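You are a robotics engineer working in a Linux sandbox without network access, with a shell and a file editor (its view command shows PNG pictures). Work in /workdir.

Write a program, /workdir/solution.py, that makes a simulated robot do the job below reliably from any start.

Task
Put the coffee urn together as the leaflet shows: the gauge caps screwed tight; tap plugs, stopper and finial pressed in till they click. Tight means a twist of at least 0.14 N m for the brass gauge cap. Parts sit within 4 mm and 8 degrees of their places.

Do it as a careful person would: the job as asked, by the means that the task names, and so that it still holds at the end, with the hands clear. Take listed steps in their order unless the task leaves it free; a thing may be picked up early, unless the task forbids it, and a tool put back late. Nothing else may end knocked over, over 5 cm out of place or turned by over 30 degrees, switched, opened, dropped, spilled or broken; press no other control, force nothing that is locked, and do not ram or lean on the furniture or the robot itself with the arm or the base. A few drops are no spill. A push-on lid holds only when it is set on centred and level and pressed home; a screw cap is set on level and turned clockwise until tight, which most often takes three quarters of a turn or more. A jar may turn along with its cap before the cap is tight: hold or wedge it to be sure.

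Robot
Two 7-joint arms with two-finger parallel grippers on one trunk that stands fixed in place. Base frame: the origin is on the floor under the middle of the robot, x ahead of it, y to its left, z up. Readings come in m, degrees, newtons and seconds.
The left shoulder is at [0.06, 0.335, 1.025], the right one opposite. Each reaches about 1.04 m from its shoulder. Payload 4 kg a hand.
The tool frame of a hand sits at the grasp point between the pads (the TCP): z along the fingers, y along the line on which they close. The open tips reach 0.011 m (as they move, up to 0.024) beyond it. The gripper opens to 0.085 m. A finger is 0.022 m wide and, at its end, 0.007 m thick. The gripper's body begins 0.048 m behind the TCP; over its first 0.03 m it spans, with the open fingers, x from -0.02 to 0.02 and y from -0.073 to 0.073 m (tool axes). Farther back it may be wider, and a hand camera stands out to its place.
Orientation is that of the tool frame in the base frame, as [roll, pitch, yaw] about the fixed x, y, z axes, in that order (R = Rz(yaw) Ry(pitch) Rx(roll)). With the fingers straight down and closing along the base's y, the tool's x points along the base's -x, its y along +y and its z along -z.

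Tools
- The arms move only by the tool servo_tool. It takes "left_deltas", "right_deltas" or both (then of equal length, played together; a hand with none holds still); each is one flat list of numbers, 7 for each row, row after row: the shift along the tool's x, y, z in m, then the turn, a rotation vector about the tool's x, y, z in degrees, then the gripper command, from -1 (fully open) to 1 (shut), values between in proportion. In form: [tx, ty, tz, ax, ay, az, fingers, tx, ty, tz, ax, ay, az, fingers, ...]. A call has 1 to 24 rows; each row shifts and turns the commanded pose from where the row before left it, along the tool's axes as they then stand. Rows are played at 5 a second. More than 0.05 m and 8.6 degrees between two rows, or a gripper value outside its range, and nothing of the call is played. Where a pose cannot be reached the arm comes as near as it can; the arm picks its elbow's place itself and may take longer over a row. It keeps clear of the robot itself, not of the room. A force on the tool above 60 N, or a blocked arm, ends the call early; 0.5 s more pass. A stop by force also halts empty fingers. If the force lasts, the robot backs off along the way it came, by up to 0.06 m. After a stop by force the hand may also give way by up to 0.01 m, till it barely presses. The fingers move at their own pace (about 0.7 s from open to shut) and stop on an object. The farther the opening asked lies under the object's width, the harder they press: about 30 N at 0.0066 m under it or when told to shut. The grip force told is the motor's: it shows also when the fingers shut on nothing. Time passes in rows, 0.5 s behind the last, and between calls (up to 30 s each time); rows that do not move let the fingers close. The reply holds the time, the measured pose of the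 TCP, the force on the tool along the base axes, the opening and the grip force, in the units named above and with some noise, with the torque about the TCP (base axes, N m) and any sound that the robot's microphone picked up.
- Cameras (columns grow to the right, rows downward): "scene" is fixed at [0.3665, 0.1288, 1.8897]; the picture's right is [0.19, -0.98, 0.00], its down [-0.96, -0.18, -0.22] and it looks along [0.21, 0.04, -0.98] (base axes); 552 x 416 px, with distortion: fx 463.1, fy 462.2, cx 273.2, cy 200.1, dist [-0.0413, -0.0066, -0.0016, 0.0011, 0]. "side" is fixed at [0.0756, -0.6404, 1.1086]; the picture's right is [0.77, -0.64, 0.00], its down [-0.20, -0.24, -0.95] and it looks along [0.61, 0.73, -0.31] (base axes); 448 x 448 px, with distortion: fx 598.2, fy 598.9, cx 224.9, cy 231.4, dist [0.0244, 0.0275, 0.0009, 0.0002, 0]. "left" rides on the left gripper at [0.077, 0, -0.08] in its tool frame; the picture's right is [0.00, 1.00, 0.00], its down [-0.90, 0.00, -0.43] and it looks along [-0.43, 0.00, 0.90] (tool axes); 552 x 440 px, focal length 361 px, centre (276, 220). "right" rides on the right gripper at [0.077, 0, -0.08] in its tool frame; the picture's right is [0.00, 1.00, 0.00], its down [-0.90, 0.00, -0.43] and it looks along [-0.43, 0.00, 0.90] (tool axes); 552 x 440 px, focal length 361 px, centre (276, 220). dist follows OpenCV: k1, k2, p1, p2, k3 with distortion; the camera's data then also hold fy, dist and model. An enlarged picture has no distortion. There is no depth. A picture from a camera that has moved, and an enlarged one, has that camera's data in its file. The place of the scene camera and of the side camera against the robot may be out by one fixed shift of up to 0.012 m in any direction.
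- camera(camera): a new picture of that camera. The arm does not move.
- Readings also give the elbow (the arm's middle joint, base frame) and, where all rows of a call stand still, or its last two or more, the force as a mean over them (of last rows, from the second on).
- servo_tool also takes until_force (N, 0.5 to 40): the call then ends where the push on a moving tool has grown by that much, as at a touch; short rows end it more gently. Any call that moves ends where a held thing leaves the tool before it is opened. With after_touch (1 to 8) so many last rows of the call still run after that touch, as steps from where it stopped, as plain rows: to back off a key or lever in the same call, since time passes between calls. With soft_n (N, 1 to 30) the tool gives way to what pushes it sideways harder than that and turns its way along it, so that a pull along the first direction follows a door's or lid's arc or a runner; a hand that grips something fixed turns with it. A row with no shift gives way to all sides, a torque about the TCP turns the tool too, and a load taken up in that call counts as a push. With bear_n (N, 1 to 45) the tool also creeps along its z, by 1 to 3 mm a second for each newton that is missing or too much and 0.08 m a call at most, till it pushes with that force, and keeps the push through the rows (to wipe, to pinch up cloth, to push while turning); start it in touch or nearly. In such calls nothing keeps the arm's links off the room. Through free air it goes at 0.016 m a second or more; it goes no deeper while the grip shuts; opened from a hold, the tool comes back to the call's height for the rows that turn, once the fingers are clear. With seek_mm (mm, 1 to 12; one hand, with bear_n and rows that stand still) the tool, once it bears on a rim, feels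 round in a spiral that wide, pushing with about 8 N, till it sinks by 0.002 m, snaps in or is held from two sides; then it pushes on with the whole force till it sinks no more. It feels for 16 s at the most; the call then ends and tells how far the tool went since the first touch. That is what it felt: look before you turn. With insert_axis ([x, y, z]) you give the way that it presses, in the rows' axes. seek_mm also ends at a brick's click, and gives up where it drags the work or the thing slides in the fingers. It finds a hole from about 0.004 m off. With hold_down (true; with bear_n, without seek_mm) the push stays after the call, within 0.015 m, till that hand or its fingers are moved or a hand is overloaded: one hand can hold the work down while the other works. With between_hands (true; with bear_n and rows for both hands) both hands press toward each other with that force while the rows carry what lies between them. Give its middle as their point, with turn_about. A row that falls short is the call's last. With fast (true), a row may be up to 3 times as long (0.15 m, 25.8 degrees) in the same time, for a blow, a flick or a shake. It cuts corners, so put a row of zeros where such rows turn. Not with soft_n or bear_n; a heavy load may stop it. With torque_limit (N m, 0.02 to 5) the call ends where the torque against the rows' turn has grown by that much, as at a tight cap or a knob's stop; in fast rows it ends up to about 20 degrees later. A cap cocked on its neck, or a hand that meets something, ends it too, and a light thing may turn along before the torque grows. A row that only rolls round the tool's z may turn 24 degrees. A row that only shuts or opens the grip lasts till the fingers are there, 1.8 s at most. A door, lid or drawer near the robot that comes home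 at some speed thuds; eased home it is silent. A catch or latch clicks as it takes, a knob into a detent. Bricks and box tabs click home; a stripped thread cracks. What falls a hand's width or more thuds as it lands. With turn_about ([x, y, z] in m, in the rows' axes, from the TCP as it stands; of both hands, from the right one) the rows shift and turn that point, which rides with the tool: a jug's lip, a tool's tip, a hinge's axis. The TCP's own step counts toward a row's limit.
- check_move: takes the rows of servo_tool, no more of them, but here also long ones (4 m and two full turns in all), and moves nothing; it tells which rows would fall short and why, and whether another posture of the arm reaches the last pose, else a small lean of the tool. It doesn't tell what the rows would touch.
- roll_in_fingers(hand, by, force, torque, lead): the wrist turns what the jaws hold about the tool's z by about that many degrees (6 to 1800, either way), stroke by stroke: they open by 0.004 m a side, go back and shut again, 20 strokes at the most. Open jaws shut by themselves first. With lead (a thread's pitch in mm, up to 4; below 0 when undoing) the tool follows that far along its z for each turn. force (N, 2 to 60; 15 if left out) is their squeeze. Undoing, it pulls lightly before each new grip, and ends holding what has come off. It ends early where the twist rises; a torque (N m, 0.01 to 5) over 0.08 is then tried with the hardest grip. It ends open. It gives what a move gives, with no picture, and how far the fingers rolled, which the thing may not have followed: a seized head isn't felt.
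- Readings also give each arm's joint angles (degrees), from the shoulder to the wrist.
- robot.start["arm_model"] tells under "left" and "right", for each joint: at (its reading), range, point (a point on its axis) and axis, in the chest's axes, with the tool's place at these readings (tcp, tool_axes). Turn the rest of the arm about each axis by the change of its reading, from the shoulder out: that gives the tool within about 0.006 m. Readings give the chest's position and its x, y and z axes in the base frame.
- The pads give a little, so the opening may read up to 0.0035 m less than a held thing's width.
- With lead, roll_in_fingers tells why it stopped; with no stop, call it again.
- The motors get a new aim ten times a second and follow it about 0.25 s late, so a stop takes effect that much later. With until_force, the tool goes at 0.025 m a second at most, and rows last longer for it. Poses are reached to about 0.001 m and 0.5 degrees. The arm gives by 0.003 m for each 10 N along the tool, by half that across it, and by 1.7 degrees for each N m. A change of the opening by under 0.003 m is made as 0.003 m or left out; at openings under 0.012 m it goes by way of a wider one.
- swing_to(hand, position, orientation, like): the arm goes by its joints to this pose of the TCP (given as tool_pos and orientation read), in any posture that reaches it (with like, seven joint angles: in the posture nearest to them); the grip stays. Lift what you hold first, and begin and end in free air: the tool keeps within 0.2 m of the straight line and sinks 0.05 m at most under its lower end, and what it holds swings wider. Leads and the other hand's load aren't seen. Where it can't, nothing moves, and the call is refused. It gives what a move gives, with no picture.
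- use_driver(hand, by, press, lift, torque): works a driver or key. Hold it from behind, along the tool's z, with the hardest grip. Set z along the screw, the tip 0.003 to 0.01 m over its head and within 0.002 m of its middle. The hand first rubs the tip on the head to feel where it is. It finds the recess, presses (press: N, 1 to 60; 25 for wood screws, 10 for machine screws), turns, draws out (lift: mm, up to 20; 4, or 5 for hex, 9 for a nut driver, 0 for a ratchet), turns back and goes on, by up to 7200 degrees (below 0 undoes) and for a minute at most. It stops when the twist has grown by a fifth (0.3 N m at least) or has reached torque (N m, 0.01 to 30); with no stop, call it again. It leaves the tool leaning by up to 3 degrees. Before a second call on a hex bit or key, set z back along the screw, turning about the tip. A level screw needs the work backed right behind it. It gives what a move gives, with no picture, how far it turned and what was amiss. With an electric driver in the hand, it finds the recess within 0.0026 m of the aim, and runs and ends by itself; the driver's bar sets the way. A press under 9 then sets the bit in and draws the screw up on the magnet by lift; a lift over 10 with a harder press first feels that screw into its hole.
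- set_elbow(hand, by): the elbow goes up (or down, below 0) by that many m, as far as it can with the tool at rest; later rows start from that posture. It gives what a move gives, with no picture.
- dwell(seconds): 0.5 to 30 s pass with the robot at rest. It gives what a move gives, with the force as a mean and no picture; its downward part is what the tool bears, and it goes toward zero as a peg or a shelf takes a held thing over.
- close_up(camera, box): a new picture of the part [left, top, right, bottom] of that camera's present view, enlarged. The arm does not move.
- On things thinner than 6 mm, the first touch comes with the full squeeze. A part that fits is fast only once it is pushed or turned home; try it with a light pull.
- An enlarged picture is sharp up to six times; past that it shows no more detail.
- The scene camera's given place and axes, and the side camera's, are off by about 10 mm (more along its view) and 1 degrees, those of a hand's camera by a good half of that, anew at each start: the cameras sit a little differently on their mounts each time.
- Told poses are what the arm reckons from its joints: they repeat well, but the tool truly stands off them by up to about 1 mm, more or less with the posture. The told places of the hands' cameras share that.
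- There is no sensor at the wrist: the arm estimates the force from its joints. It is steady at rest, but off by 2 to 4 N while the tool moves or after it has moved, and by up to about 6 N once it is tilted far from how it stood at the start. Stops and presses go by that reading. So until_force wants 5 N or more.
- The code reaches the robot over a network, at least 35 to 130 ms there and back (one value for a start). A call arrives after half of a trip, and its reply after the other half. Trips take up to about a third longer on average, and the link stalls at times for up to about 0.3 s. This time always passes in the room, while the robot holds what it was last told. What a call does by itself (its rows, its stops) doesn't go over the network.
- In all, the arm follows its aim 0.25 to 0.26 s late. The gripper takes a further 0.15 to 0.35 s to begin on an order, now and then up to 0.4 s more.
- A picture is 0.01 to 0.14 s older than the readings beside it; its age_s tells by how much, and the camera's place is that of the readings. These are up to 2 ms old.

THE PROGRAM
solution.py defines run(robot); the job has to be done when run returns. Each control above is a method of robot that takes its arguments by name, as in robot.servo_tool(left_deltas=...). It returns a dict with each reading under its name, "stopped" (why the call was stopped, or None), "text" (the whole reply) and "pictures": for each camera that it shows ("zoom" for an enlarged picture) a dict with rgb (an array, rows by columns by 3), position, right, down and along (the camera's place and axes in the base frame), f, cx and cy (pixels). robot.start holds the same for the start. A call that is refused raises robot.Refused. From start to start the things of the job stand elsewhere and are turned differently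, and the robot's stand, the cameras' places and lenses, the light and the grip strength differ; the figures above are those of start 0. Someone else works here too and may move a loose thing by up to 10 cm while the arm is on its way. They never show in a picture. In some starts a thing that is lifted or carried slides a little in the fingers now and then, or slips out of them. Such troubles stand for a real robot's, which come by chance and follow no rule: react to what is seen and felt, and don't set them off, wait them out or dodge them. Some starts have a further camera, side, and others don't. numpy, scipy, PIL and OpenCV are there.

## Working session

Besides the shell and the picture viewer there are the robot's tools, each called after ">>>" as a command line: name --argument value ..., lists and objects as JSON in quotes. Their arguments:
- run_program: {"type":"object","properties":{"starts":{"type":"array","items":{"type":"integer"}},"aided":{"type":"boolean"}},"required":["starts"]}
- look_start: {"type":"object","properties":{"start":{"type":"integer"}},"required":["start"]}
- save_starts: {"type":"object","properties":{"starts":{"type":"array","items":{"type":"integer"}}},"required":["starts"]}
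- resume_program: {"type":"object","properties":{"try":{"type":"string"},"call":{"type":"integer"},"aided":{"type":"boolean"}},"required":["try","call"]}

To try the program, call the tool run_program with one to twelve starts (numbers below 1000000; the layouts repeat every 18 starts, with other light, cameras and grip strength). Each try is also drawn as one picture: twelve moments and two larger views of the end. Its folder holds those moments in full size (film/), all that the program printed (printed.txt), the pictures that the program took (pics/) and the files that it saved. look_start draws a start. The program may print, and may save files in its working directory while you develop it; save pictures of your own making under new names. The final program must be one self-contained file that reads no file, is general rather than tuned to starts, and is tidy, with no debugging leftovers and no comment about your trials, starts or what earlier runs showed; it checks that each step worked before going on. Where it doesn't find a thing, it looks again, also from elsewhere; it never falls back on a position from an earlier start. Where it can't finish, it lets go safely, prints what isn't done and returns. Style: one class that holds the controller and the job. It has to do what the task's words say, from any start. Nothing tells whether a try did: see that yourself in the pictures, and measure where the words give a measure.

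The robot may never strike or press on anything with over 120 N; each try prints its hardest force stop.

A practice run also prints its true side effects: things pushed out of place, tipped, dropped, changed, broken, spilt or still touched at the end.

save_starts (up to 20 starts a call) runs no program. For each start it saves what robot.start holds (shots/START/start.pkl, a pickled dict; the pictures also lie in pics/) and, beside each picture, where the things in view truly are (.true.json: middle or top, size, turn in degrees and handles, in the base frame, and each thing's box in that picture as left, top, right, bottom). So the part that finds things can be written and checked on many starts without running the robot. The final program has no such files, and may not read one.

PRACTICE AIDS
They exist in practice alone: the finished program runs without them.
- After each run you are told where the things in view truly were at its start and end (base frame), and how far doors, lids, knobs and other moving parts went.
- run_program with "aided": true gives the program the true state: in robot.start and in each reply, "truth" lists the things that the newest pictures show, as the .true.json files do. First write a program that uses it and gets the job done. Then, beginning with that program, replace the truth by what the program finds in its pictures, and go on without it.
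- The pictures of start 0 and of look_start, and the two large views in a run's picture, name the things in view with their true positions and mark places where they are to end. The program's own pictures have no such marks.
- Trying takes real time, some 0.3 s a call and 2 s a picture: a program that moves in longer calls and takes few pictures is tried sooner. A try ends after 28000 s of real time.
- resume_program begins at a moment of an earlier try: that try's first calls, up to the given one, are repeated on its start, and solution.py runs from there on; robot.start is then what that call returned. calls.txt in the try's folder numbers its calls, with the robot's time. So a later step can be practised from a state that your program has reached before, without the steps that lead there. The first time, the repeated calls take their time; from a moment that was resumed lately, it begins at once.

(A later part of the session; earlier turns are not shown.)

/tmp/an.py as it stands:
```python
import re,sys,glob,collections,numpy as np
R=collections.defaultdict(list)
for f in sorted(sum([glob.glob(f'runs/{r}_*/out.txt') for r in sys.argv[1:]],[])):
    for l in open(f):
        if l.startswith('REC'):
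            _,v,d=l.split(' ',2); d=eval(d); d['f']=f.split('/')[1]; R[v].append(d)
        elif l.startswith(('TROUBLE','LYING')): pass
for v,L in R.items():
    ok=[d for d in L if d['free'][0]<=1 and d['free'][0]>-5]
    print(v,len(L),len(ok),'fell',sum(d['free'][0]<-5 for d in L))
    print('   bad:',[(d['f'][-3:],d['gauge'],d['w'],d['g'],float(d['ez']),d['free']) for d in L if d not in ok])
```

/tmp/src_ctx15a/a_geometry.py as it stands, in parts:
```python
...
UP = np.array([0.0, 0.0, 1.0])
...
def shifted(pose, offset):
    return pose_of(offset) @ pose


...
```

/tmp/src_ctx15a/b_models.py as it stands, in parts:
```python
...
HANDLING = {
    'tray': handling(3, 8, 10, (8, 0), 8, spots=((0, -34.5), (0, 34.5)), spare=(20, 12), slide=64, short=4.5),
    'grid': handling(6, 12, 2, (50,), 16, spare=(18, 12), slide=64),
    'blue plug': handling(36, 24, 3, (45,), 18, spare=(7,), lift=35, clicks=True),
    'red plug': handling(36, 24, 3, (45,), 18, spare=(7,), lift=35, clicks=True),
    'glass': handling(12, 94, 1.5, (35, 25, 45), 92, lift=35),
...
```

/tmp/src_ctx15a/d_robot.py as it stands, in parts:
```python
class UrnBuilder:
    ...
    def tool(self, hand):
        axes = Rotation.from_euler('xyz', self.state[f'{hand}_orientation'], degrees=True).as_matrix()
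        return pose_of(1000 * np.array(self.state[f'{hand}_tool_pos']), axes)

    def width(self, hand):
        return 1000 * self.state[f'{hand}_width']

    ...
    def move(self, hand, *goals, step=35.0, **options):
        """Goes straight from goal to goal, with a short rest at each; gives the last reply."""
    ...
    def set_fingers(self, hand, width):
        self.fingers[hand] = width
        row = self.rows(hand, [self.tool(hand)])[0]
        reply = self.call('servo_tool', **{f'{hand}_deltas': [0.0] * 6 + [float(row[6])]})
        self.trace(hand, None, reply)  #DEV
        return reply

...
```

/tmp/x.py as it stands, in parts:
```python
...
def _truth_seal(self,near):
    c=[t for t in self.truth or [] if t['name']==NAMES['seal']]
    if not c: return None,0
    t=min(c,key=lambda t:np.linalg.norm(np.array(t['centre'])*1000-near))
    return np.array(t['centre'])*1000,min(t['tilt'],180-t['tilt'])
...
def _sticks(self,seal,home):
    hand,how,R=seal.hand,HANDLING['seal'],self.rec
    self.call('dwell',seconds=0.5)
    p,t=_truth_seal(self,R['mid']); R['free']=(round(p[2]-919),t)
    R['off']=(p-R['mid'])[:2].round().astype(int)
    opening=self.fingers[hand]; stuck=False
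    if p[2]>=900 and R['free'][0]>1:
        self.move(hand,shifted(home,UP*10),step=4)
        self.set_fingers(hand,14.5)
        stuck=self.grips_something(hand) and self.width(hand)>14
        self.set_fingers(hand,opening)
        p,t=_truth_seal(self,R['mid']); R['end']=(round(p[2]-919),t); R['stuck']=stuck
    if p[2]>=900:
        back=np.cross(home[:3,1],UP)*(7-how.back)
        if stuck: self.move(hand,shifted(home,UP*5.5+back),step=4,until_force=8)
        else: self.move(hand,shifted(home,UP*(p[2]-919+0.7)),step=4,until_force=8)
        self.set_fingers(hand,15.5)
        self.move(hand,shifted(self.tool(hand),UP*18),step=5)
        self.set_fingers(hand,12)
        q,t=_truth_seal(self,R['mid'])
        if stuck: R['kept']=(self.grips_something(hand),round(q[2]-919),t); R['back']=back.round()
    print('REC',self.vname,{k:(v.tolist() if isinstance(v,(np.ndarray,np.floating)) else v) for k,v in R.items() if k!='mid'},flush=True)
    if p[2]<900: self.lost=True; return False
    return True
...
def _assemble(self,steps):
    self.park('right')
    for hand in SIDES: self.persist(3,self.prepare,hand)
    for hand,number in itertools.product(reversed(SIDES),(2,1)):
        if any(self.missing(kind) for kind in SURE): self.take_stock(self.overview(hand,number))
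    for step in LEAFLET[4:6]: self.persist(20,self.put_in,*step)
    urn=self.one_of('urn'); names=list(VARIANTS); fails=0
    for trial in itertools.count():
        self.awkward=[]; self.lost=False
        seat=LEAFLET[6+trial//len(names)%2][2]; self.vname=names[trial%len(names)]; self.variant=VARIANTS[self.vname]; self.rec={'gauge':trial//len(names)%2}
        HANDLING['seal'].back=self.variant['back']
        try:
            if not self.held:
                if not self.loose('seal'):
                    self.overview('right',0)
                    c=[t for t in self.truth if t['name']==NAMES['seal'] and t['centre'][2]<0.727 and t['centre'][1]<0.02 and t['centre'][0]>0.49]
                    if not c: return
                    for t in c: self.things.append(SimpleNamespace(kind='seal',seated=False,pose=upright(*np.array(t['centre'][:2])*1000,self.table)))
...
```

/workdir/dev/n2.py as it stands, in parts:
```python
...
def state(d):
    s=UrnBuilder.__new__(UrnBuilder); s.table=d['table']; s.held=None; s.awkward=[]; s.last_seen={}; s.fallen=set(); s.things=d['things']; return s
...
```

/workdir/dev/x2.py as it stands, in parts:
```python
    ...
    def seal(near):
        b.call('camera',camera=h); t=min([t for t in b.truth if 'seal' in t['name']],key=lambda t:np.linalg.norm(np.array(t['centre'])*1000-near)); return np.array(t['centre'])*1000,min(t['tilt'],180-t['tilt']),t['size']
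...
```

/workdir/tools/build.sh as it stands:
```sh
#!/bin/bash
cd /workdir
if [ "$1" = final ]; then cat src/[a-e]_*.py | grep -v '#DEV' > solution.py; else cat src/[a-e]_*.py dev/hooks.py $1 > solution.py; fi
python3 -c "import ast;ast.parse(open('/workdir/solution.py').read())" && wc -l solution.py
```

```bash
cd /workdir; cat > /tmp/v5.py <<'E'
EXP_TIME=800; SIGMA=0.55; KEEP=60; AFTER=None
VARIANTS={'st':dict(open=16.5,back=2)}
HANDLING['seal'].short=0
def SLIDE(self,seal,home,v):
    how,hand,R=HANDLING['seal'],seal.hand,self.rec
    self.set_fingers(hand,v['open']); R['st']=[]
    def rec():
        p,t=_truth_seal(self,R['mid']); R['st'].append((round(self.width(hand),1),self.state[hand+'_gripper_force'],round(float((self.tool(hand)-home)[2,3]),1),round(p[2]-919),t))
    rec()
    for z in (10,8,6,3.5,0.5):
        self.move(hand,shifted(home,UP*z),step=1.5,until_force=25); rec()
E
sed -e "s/back=np.cross(home\[:3,1\],UP)\*(7-how.back)/back=np.zeros(3)/" -e "s/trial\/\/len(names)%2/int(trial%3==2)/g" dev/seal_exp2.py > /tmp/e5.py; cat /tmp/v5.py /tmp/e5.py > /tmp/x.py; tools/build.sh /tmp/x.py
```

```text
2098 solution.py
```

>>> run_program --starts '[200,134,122,159,128,132]' --aided true

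```text
start 200: the program ran to its end; ended at 648 s after 485 calls; force stops 0; side effects: none; picture: runs/085_start200/film.png
truly, at the start (base frame, m): inner coffee pot middle [0.77, 0.292, 0.78], turned -79.0 degrees; brass filter basket middle [0.727, 0.444, 0.75], turned -88.0 degrees; water spreader middle [0.555, 0.441, 0.733], turned -91.0 degrees; domed urn lid middle [0.877, -0.22, 0.765], turned -84.0 degrees; urn drip tray middle [0.545, 0.302, 0.73], turned -88.0 degrees; black drip grid middle [0.646, 0.277, 0.734], turned -91.0 degrees; gauge glass middle [0.637, -0.046, 0.777], turned -85.0 degrees; orange gauge seal middle [0.564, -0.053, 0.724], turned -100.0 degrees; gauge glass middle [0.641, -0.093, 0.777], turned -85.0 degrees; orange gauge seal middle [0.504, -0.082, 0.724], turned -85.0 degrees; brass finial middle [0.714, -0.048, 0.738], turned -71.0 degrees; brass gauge cap middle [0.534, -0.146, 0.734], turned -122.0 degrees; blue tap plug middle [0.645, -0.143, 0.748], turned -85.0 degrees; brass gauge cap middle [0.518, -0.198, 0.734], turned -104.0 degrees; red tap plug middle [0.65, -0.199, 0.748], turned -85.0 degrees; black filler stopper middle [0.572, -0.203, 0.734], turned -105.0 degrees
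truly, at the end (base frame, m): inner coffee pot middle [0.77, 0.292, 0.78], turned -79.0 degrees; brass filter basket middle [0.727, 0.444, 0.75], turned -88.0 degrees; water spreader middle [0.555, 0.441, 0.733], turned -91.0 degrees; domed urn lid middle [0.877, -0.22, 0.765], turned -84.0 degrees; urn drip tray middle [0.545, 0.302, 0.73], turned -88.0 degrees; black drip grid middle [0.646, 0.277, 0.734], turned -91.0 degrees; gauge glass middle [0.623, 0.069, 0.875], turned -70.0 degrees; orange gauge seal middle [0.622, 0.073, 0.927], turned -160.0 degrees; gauge glass middle [0.623, 0.15, 0.875], turned -58.0 degrees; orange gauge seal middle [0.625, 0.145, 0.926], turned -104.0 degrees; brass finial middle [0.714, -0.048, 0.738], turned -71.0 degrees; brass gauge cap middle [0.534, -0.146, 0.734], turned -122.0 degrees; blue tap plug middle [0.645, -0.143, 0.748], turned -85.0 degrees; brass gauge cap middle [0.518, -0.198, 0.734], turned -104.0 degrees; red tap plug middle [0.65, -0.199, 0.748], turned -85.0 degrees; black filler stopper middle [0.572, -0.203, 0.734], turned -105.0 degrees
.
.
.
.
.
.
.
.
.
.
The coffee urn is put together.
spent {'servo_tool': (317, 382), 'swing_to': (5, 9), 'check_move': (52, 14), 'camera': (82, 45), 'close_up': (19, 12), 'dwell': (10, 4)} 567 cpu 58

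start 134: the program ran to its end; ended at 830 s after 632 calls; force stops 0; side effects: none; picture: runs/085_start134/film.png
truly, at the start (base frame, m): inner coffee pot middle [0.823, 0.293, 0.78], turned -86.0 degrees; brass filter basket middle [0.755, 0.476, 0.75], turned -88.0 degrees; water spreader middle [0.562, 0.452, 0.733], turned -114.0 degrees; domed urn lid middle [0.835, -0.16, 0.765], turned -78.0 degrees; urn drip tray middle [0.546, 0.305, 0.73], turned -85.0 degrees; black drip grid middle [0.693, 0.281, 0.734], turned -101.0 degrees; gauge glass middle [0.626, -0.119, 0.777], turned -87.0 degrees; orange gauge seal middle [0.51, -0.063, 0.724], turned -103.0 degrees; gauge glass middle [0.629, -0.166, 0.777], turned -87.0 degrees; orange gauge seal middle [0.596, -0.05, 0.724], turned -78.0 degrees; brass finial middle [0.726, -0.046, 0.738], turned -88.0 degrees; brass gauge cap middle [0.673, -0.045, 0.734], turned -116.0 degrees; blue tap plug middle [0.631, -0.216, 0.748], turned -87.0 degrees; brass gauge cap middle [0.534, -0.138, 0.734], turned -62.0 degrees; red tap plug middle [0.635, -0.272, 0.748], turned -87.0 degrees; black filler stopper middle [0.519, -0.238, 0.734], turned -110.0 degrees
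truly, at the end (base frame, m): inner coffee pot middle [0.823, 0.293, 0.78], turned -86.0 degrees; brass filter basket middle [0.755, 0.476, 0.75], turned -88.0 degrees; water spreader middle [0.562, 0.452, 0.733], turned -114.0 degrees; domed urn lid middle [0.835, -0.16, 0.765], turned -78.0 degrees; urn drip tray middle [0.546, 0.305, 0.73], turned -85.0 degrees; black drip grid middle [0.693, 0.281, 0.734], turned -101.0 degrees; gauge glass middle [0.623, 0.069, 0.875], turned -87.0 degrees; orange gauge seal middle [0.622, 0.12, 0.733], turned -83.0 degrees; gauge glass middle [0.623, 0.15, 0.875], turned -57.0 degrees; orange gauge seal middle [0.649, 0.067, 0.909], turned -51.0 degrees; brass finial middle [0.726, -0.046, 0.738], turned -88.0 degrees; brass gauge cap middle [0.673, -0.045, 0.734], turned -116.0 degrees; blue tap plug middle [0.631, -0.216, 0.748], turned -87.0 degrees; brass gauge cap middle [0.51, -0.194, 0.734], turned -61.0 degrees; red tap plug middle [0.635, -0.272, 0.748], turned -87.0 degrees; black filler stopper middle [0.519, -0.238, 0.734], turned -110.0 degrees
.
.
.
.
.
.
.
.
.
.
The coffee urn is put together.
spent {'servo_tool': (429, 511), 'swing_to': (5, 8), 'check_move': (63, 16), 'camera': (102, 53), 'close_up': (19, 11), 'dwell': (14, 7)} 715 cpu 63

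start 122: the program ran to its end; ended at 642 s after 488 calls; force stops 0; side effects: none; picture: runs/085_start122/film.png
truly, at the start (base frame, m): inner coffee pot middle [0.762, 0.295, 0.78], turned -90.0 degrees; brass filter basket middle [0.752, 0.499, 0.75], turned -68.0 degrees; water spreader middle [0.549, 0.443, 0.733], turned -76.0 degrees; domed urn lid middle [0.891, -0.103, 0.765], turned -94.0 degrees; urn drip tray middle [0.542, 0.287, 0.73], turned -83.0 degrees; black drip grid middle [0.637, 0.289, 0.734], turned -90.0 degrees; gauge glass middle [0.643, -0.128, 0.777], turned -89.0 degrees; orange gauge seal middle [0.527, -0.039, 0.724], turned -84.0 degrees; gauge glass middle [0.644, -0.175, 0.777], turned -89.0 degrees; orange gauge seal middle [0.621, -0.056, 0.724], turned -87.0 degrees; brass finial middle [0.722, -0.106, 0.738], turned -95.0 degrees; brass gauge cap middle [0.587, -0.164, 0.734], turned -102.0 degrees; blue tap plug middle [0.644, -0.225, 0.748], turned -89.0 degrees; brass gauge cap middle [0.563, -0.223, 0.734], turned -106.0 degrees; red tap plug middle [0.645, -0.281, 0.748], turned -89.0 degrees; black filler stopper middle [0.525, -0.293, 0.734], turned -124.0 degrees
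truly, at the end (base frame, m): inner coffee pot middle [0.762, 0.295, 0.78], turned -90.0 degrees; brass filter basket middle [0.752, 0.499, 0.75], turned -68.0 degrees; water spreader middle [0.549, 0.443, 0.733], turned -76.0 degrees; domed urn lid middle [0.891, -0.103, 0.765], turned -94.0 degrees; urn drip tray middle [0.542, 0.287, 0.73], turned -83.0 degrees; black drip grid middle [0.637, 0.289, 0.734], turned -90.0 degrees; gauge glass middle [0.622, 0.07, 0.875], turned -60.0 degrees; orange gauge seal middle [0.614, 0.117, 0.734], turned -60.0 degrees; gauge glass middle [0.624, 0.149, 0.875], turned -60.0 degrees; orange gauge seal middle [0.625, 0.146, 0.927], turned -104.0 degrees; brass finial middle [0.722, -0.106, 0.738], turned -95.0 degrees; brass gauge cap middle [0.587, -0.164, 0.734], turned -102.0 degrees; blue tap plug middle [0.644, -0.225, 0.748], turned -89.0 degrees; brass gauge cap middle [0.563, -0.223, 0.734], turned -106.0 degrees; red tap plug middle [0.645, -0.281, 0.748], turned -89.0 degrees; black filler stopper middle [0.525, -0.293, 0.734], turned -124.0 degrees
.
.
.
.
.
.
.
.
.
.
The coffee urn is put together.
spent {'servo_tool': (322, 385), 'swing_to': (5, 7), 'check_move': (51, 15), 'camera': (81, 46), 'close_up': (19, 11), 'dwell': (10, 5)} 570 cpu 59

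start 159: the program ran to its end; ended at 710 s after 513 calls; force stops 0; side effects: none; picture: runs/085_start159/film.png
truly, at the start (base frame, m): inner coffee pot middle [0.762, 0.296, 0.78], turned -89.0 degrees; brass filter basket middle [0.718, 0.487, 0.75], turned -88.0 degrees; water spreader middle [0.587, 0.495, 0.733], turned -108.0 degrees; domed urn lid middle [0.851, -0.157, 0.765], turned -94.0 degrees; urn drip tray middle [0.534, 0.289, 0.73], turned -89.0 degrees; black drip grid middle [0.631, 0.282, 0.734], turned -95.0 degrees; gauge glass middle [0.652, -0.136, 0.777], turned -91.0 degrees; orange gauge seal middle [0.559, -0.052, 0.724], turned -97.0 degrees; gauge glass middle [0.652, -0.183, 0.777], turned -91.0 degrees; orange gauge seal middle [0.508, -0.052, 0.724], turned -81.0 degrees; brass finial middle [0.726, -0.089, 0.738], turned -55.0 degrees; brass gauge cap middle [0.608, -0.061, 0.734], turned -73.0 degrees; blue tap plug middle [0.651, -0.233, 0.748], turned -91.0 degrees; brass gauge cap middle [0.589, -0.175, 0.734], turned -110.0 degrees; red tap plug middle [0.65, -0.289, 0.748], turned -91.0 degrees; black filler stopper middle [0.521, -0.273, 0.734], turned -113.0 degrees
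truly, at the end (base frame, m): inner coffee pot middle [0.762, 0.296, 0.78], turned -89.0 degrees; brass filter basket middle [0.718, 0.487, 0.75], turned -88.0 degrees; water spreader middle [0.587, 0.495, 0.733], turned -108.0 degrees; domed urn lid middle [0.851, -0.157, 0.765], turned -94.0 degrees; urn drip tray middle [0.534, 0.289, 0.73], turned -89.0 degrees; black drip grid middle [0.631, 0.282, 0.734], turned -95.0 degrees; gauge glass middle [0.623, 0.069, 0.875], turned -73.0 degrees; orange gauge seal middle [0.642, 0.077, 0.909], turned -56.0 degrees; gauge glass middle [0.623, 0.149, 0.875], turned -62.0 degrees; orange gauge seal middle [0.636, 0.083, 0.918], turned -14.0 degrees; brass finial middle [0.726, -0.089, 0.738], turned -55.0 degrees; brass gauge cap middle [0.608, -0.061, 0.734], turned -73.0 degrees; blue tap plug middle [0.651, -0.233, 0.748], turned -91.0 degrees; brass gauge cap middle [0.589, -0.175, 0.734], turned -110.0 degrees; red tap plug middle [0.65, -0.289, 0.748], turned -91.0 degrees; black filler stopper middle [0.521, -0.273, 0.734], turned -113.0 degrees
.
.
.
.
.
.
.
.
.
.
The coffee urn is put together.
spent {'servo_tool': (339, 422), 'swing_to': (5, 7), 'check_move': (53, 16), 'camera': (87, 50), 'close_up': (17, 10), 'dwell': (12, 5)} 614 cpu 57

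start 128: the program ran to its end; ended at 903 s after 642 calls; force stops 0; side effects: urn seal0 is still touched; picture: runs/085_start128/film.png
truly, at the start (base frame, m): inner coffee pot middle [0.77, 0.292, 0.78], turned -79.0 degrees; brass filter basket middle [0.727, 0.445, 0.75], turned -88.0 degrees; water spreader middle [0.555, 0.441, 0.733], turned -91.0 degrees; domed urn lid middle [0.877, -0.219, 0.765], turned -84.0 degrees; urn drip tray middle [0.544, 0.302, 0.73], turned -88.0 degrees; black drip grid middle [0.646, 0.277, 0.734], turned -91.0 degrees; gauge glass middle [0.637, -0.046, 0.777], turned -85.0 degrees; orange gauge seal middle [0.564, -0.053, 0.724], turned -100.0 degrees; gauge glass middle [0.641, -0.093, 0.777], turned -85.0 degrees; orange gauge seal middle [0.504, -0.082, 0.724], turned -85.0 degrees; brass finial middle [0.714, -0.047, 0.738], turned -71.0 degrees; brass gauge cap middle [0.534, -0.146, 0.734], turned -122.0 degrees; blue tap plug middle [0.645, -0.143, 0.748], turned -85.0 degrees; brass gauge cap middle [0.518, -0.198, 0.734], turned -104.0 degrees; red tap plug middle [0.65, -0.198, 0.748], turned -85.0 degrees; black filler stopper middle [0.572, -0.202, 0.734], turned -105.0 degrees
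truly, at the end (base frame, m): inner coffee pot middle [0.77, 0.292, 0.78], turned -79.0 degrees; brass filter basket middle [0.727, 0.445, 0.75], turned -88.0 degrees; water spreader middle [0.555, 0.441, 0.733], turned -91.0 degrees; domed urn lid middle [0.877, -0.219, 0.765], turned -84.0 degrees; urn drip tray middle [0.544, 0.302, 0.73], turned -88.0 degrees; black drip grid middle [0.646, 0.277, 0.734], turned -91.0 degrees; gauge glass middle [0.623, 0.069, 0.875], turned -90.0 degrees; orange gauge seal middle [0.561, -0.068, 0.764], turned -112.0 degrees; gauge glass middle [0.623, 0.15, 0.875], turned -59.0 degrees; orange gauge seal middle [0.6, -0.27, 0.724], turned -105.0 degrees; brass finial middle [0.714, -0.047, 0.738], turned -71.0 degrees; brass gauge cap middle [0.534, -0.146, 0.734], turned -122.0 degrees; blue tap plug middle [0.645, -0.143, 0.748], turned -85.0 degrees; brass gauge cap middle [0.518, -0.198, 0.734], turned -104.0 degrees; red tap plug middle [0.65, -0.198, 0.748], turned -85.0 degrees; black filler stopper middle [0.572, -0.202, 0.734], turned -105.0 degrees
.
.
.
.
.
.
.
.
.
Traceback (most recent call last):
KeyboardInterrupt: time cap
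spent {'servo_tool': (438, 581), 'swing_to': (3, 6), 'check_move': (65, 22), 'camera': (104, 58), 'close_up': (17, 10), 'dwell': (15, 7)} 800 cpu 67

start 132: the program ran to its end; ended at 924 s after 695 calls; force stops 0; side effects: urn seal1 is still touched; picture: runs/085_start132/film.png
truly, at the start (base frame, m): inner coffee pot middle [0.763, 0.29, 0.78], turned -84.0 degrees; brass filter basket middle [0.767, 0.482, 0.75], turned -89.0 degrees; water spreader middle [0.569, 0.508, 0.733], turned -118.0 degrees; domed urn lid middle [0.859, -0.139, 0.765], turned -94.0 degrees; urn drip tray middle [0.542, 0.329, 0.73], turned -91.0 degrees; black drip grid middle [0.642, 0.287, 0.734], turned -86.0 degrees; gauge glass middle [0.621, -0.125, 0.777], turned -84.0 degrees; orange gauge seal middle [0.552, -0.045, 0.724], turned -95.0 degrees; gauge glass middle [0.625, -0.172, 0.777], turned -84.0 degrees; orange gauge seal middle [0.516, -0.041, 0.724], turned -92.0 degrees; brass finial middle [0.619, -0.045, 0.738], turned -61.0 degrees; brass gauge cap middle [0.509, -0.095, 0.734], turned -92.0 degrees; blue tap plug middle [0.63, -0.222, 0.748], turned -84.0 degrees; brass gauge cap middle [0.561, -0.214, 0.734], turned -92.0 degrees; red tap plug middle [0.636, -0.278, 0.748], turned -84.0 degrees; black filler stopper middle [0.565, -0.311, 0.734], turned -89.0 degrees
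truly, at the end (base frame, m): inner coffee pot middle [0.763, 0.29, 0.78], turned -84.0 degrees; brass filter basket middle [0.767, 0.482, 0.75], turned -89.0 degrees; water spreader middle [0.569, 0.508, 0.733], turned -118.0 degrees; domed urn lid middle [0.859, -0.139, 0.765], turned -94.0 degrees; urn drip tray middle [0.542, 0.329, 0.73], turned -91.0 degrees; black drip grid middle [0.642, 0.287, 0.734], turned -86.0 degrees; gauge glass middle [0.623, 0.149, 0.875], turned -51.0 degrees; orange gauge seal middle [0.672, -0.127, 0.724], turned -136.0 degrees; gauge glass middle [0.624, 0.07, 0.875], turned -60.0 degrees; orange gauge seal middle [0.623, 0.15, 0.924], turned 165.0 degrees; brass finial middle [0.619, -0.045, 0.738], turned -61.0 degrees; brass gauge cap middle [0.509, -0.095, 0.734], turned -92.0 degrees; blue tap plug middle [0.63, -0.222, 0.748], turned -84.0 degrees; brass gauge cap middle [0.561, -0.214, 0.734], turned -92.0 degrees; red tap plug middle [0.636, -0.278, 0.748], turned -84.0 degrees; black filler stopper middle [0.565, -0.311, 0.734], turned -89.0 degrees
.
.
.
.
.
.
.
.
.
Traceback (most recent call last):
KeyboardInterrupt: time cap
spent {'servo_tool': (476, 586), 'swing_to': (3, 5), 'check_move': (70, 20), 'camera': (112, 55), 'close_up': (18, 11), 'dwell': (16, 8)} 801 cpu 66
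```

```bash
cd /workdir; ls runs | tail -12; python3 /tmp/an.py 085; grep ^REC runs/085_*/out.txt | head -5; cat /tmp/v5.py | head -80
```

```text
084_start182
084_start184
084_start186
084_start188
084_start190
084_start192
085_start122
085_start128
085_start132
085_start134
085_start159
085_start200
st 77 50 fell 0
   bad: [('122', 1, 18.0, 7.1, 3.2, (8, 36)), ('122', 0, 19.2, 10.2, 7.9, (6, 12)), ('122', 0, 16.8, 1.6, 0.5, (8, 24)), ('122', 0, 18.0, 6.9, 3.5, (8, 43)), ('122', 0, 18.3, 9.4, 2.2, (6, 9)), ('122', 0, 18.3, 4.8, 6.2, (6, 74)), ('122', 0, 18.3, 8.7, 10.8, (8, 51)), ('128', 0, 18.5, 8.1, 3.2, (7, 15)), ('128', 1, 18.2, 6.3, 2.3, (8, 14)), ('128', 0, 18.2, 5.7, 5.5, (8, 33)), ('132', 0, 18.4, 7.7, 2.1, (4, 7)), ('132', 1, 18.1, 3.9, -0.1, (8, 38)), ('132', 0, 18.4, 6.0, 1.6, (8, 44)), ('132', 0, 18.4, 5.6, -0.5, (5, 7)), ('134', 0, 16.6, 1.9, 0.2, (8, 15)), ('134', 1, 17.9, 8.9, 4.5, (8, 39)), ('134', 0, 17.3, 2.3, 0.3, (7, 12)), ('134', 1, 16.6, 1.9, 1.1, (8, 14)), ('134', 0, 17.9, 9.2, 4.8, (7, 13)), ('134', 0, 18.2, 8.6, 1.4, (5, 9)), ('134', 0, 17.9, 6.1, 0.8, (5, 8)), ('134', 1, 17.6, 6.6, 9.2, (8, 27)), ('134', 1, 17.3, 2.8, 10.1, (8, 34)), ('200', 1, 17.9, 4.5, 0.0, (5, 8)), ('200', 1, 16.8, 1.7, 8.3, (8, 45)), ('200', 0, 17.9, 6.1, -0.2, (8, 14)), ('200', 0, 17.5, 1.8, 8.5, (8, 41))]
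runs/085_start122/out.txt:REC st {'gauge': 0, 'err': [-0.4, -0.1], 'e0': [0.8, 0.1], 'st': [(16.8, 0.2, 13.4, 12, 4), (16.8, 1.8, 10.7, 11, 7), (17.1, 3.2, 8.3, 11, 6), (17.1, 3.2, 6.6, 11, 5), (16.8, 1.7, 2.1, 10, 8), (16.8, 1.8, -0.1, 10, 9)], 'ez': -0.1, 'w': 16.8, 'g': 1.8, 'held': (10, 9), 'free': (0, 0), 'off': [0, 0]}
runs/085_start122/out.txt:REC st {'gauge': 0, 'err': [-0.7, -0.0], 'e0': [0.2, 0.9], 'st': [(16.5, 0.6, 13.3, 12, 4), (16.8, 2.5, 10.7, 11, 6), (17.1, 2.8, 7.9, 11, 6), (16.8, 2.4, 5.3, 10, 2), (18.9, 8.2, 3.5, 9, 2), (18.9, 8.6, 0.3, 6, 2)], 'ez': 0.3, 'w': 18.9, 'g': 8.6, 'held': (6, 2), 'free': (0, 0), 'off': [1, 1]}
runs/085_start122/out.txt:REC st {'gauge': 1, 'err': [0.6, 0.0], 'e0': [0.2, 0.4], 'st': [(16.5, 1.7, 13.0, 11, 10), (16.8, 2.1, 9.9, 11, 14), (16.8, 1.5, 9.6, 11, 13), (17.7, 4.0, 4.4, 12, 15), (18.0, 7.1, 4.1, 12, 15), (18.0, 7.1, 3.2, 11, 16)], 'ez': 3.2, 'w': 18.0, 'g': 7.1, 'held': (11, 17), 'free': (8, 36), 'off': [1, 2], 'end': (9, 35), 'stuck': True, 'kept': (True, 26, 35), 'back': [0.0, 0.0, 0.0]}
runs/085_start122/out.txt:REC st {'gauge': 0, 'err': [0.7, -1.4], 'e0': [0.3, -0.2], 'st': [(17.1, 0.8, 13.5, 10, 14), (19.2, 10.0, 9.2, 7, 14), (19.2, 10.6, 9.0, 7, 14), (19.2, 10.3, 8.7, 7, 14), (19.2, 9.9, 8.3, 6, 14), (19.2, 10.2, 7.9, 6, 14)], 'ez': 7.9, 'w': 19.2, 'g': 10.2, 'held': (6, 14), 'free': (6, 12), 'off': [-2, 1], 'end': (6, 12), 'stuck': True, 'kept': (True, 24, 12), 'back': [0.0, 0.0, 0.0]}
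runs/085_start122/out.txt:REC st {'gauge': 0, 'err': [-0.4, 0.6], 'e0': [0.1, -0.3], 'st': [(16.8, 0.9, 14.0, 11, 7), (17.1, 3.1, 10.8, 11, 12), (17.1, 1.5, 7.6, 11, 12), (16.8, 1.4, 6.3, 11, 12), (17.1, 2.5, 3.4, 11, 11), (16.8, 1.6, 0.5, 11, 10)], 'ez': 0.5, 'w': 16.8, 'g': 1.6, 'held': (11, 10), 'free': (8, 24), 'off': [-2, 1], 'end': (7, 19), 'stuck': True, 'kept': (True, 25, 18), 'back': [0.0, 0.0, 0.0]}
EXP_TIME=800; SIGMA=0.55; KEEP=60; AFTER=None
VARIANTS={'st':dict(open=16.5,back=2)}
HANDLING['seal'].short=0
def SLIDE(self,seal,home,v):
    how,hand,R=HANDLING['seal'],seal.hand,self.rec
    self.set_fingers(hand,v['open']); R['st']=[]
    def rec():
        p,t=_truth_seal(self,R['mid']); R['st'].append((round(self.width(hand),1),self.state[hand+'_gripper_force'],round(float((self.tool(hand)-home)[2,3]),1),round(p[2]-919),t))
    rec()
    for z in (10,8,6,3.5,0.5):
        self.move(hand,shifted(home,UP*z),step=1.5,until_force=25); rec()
```

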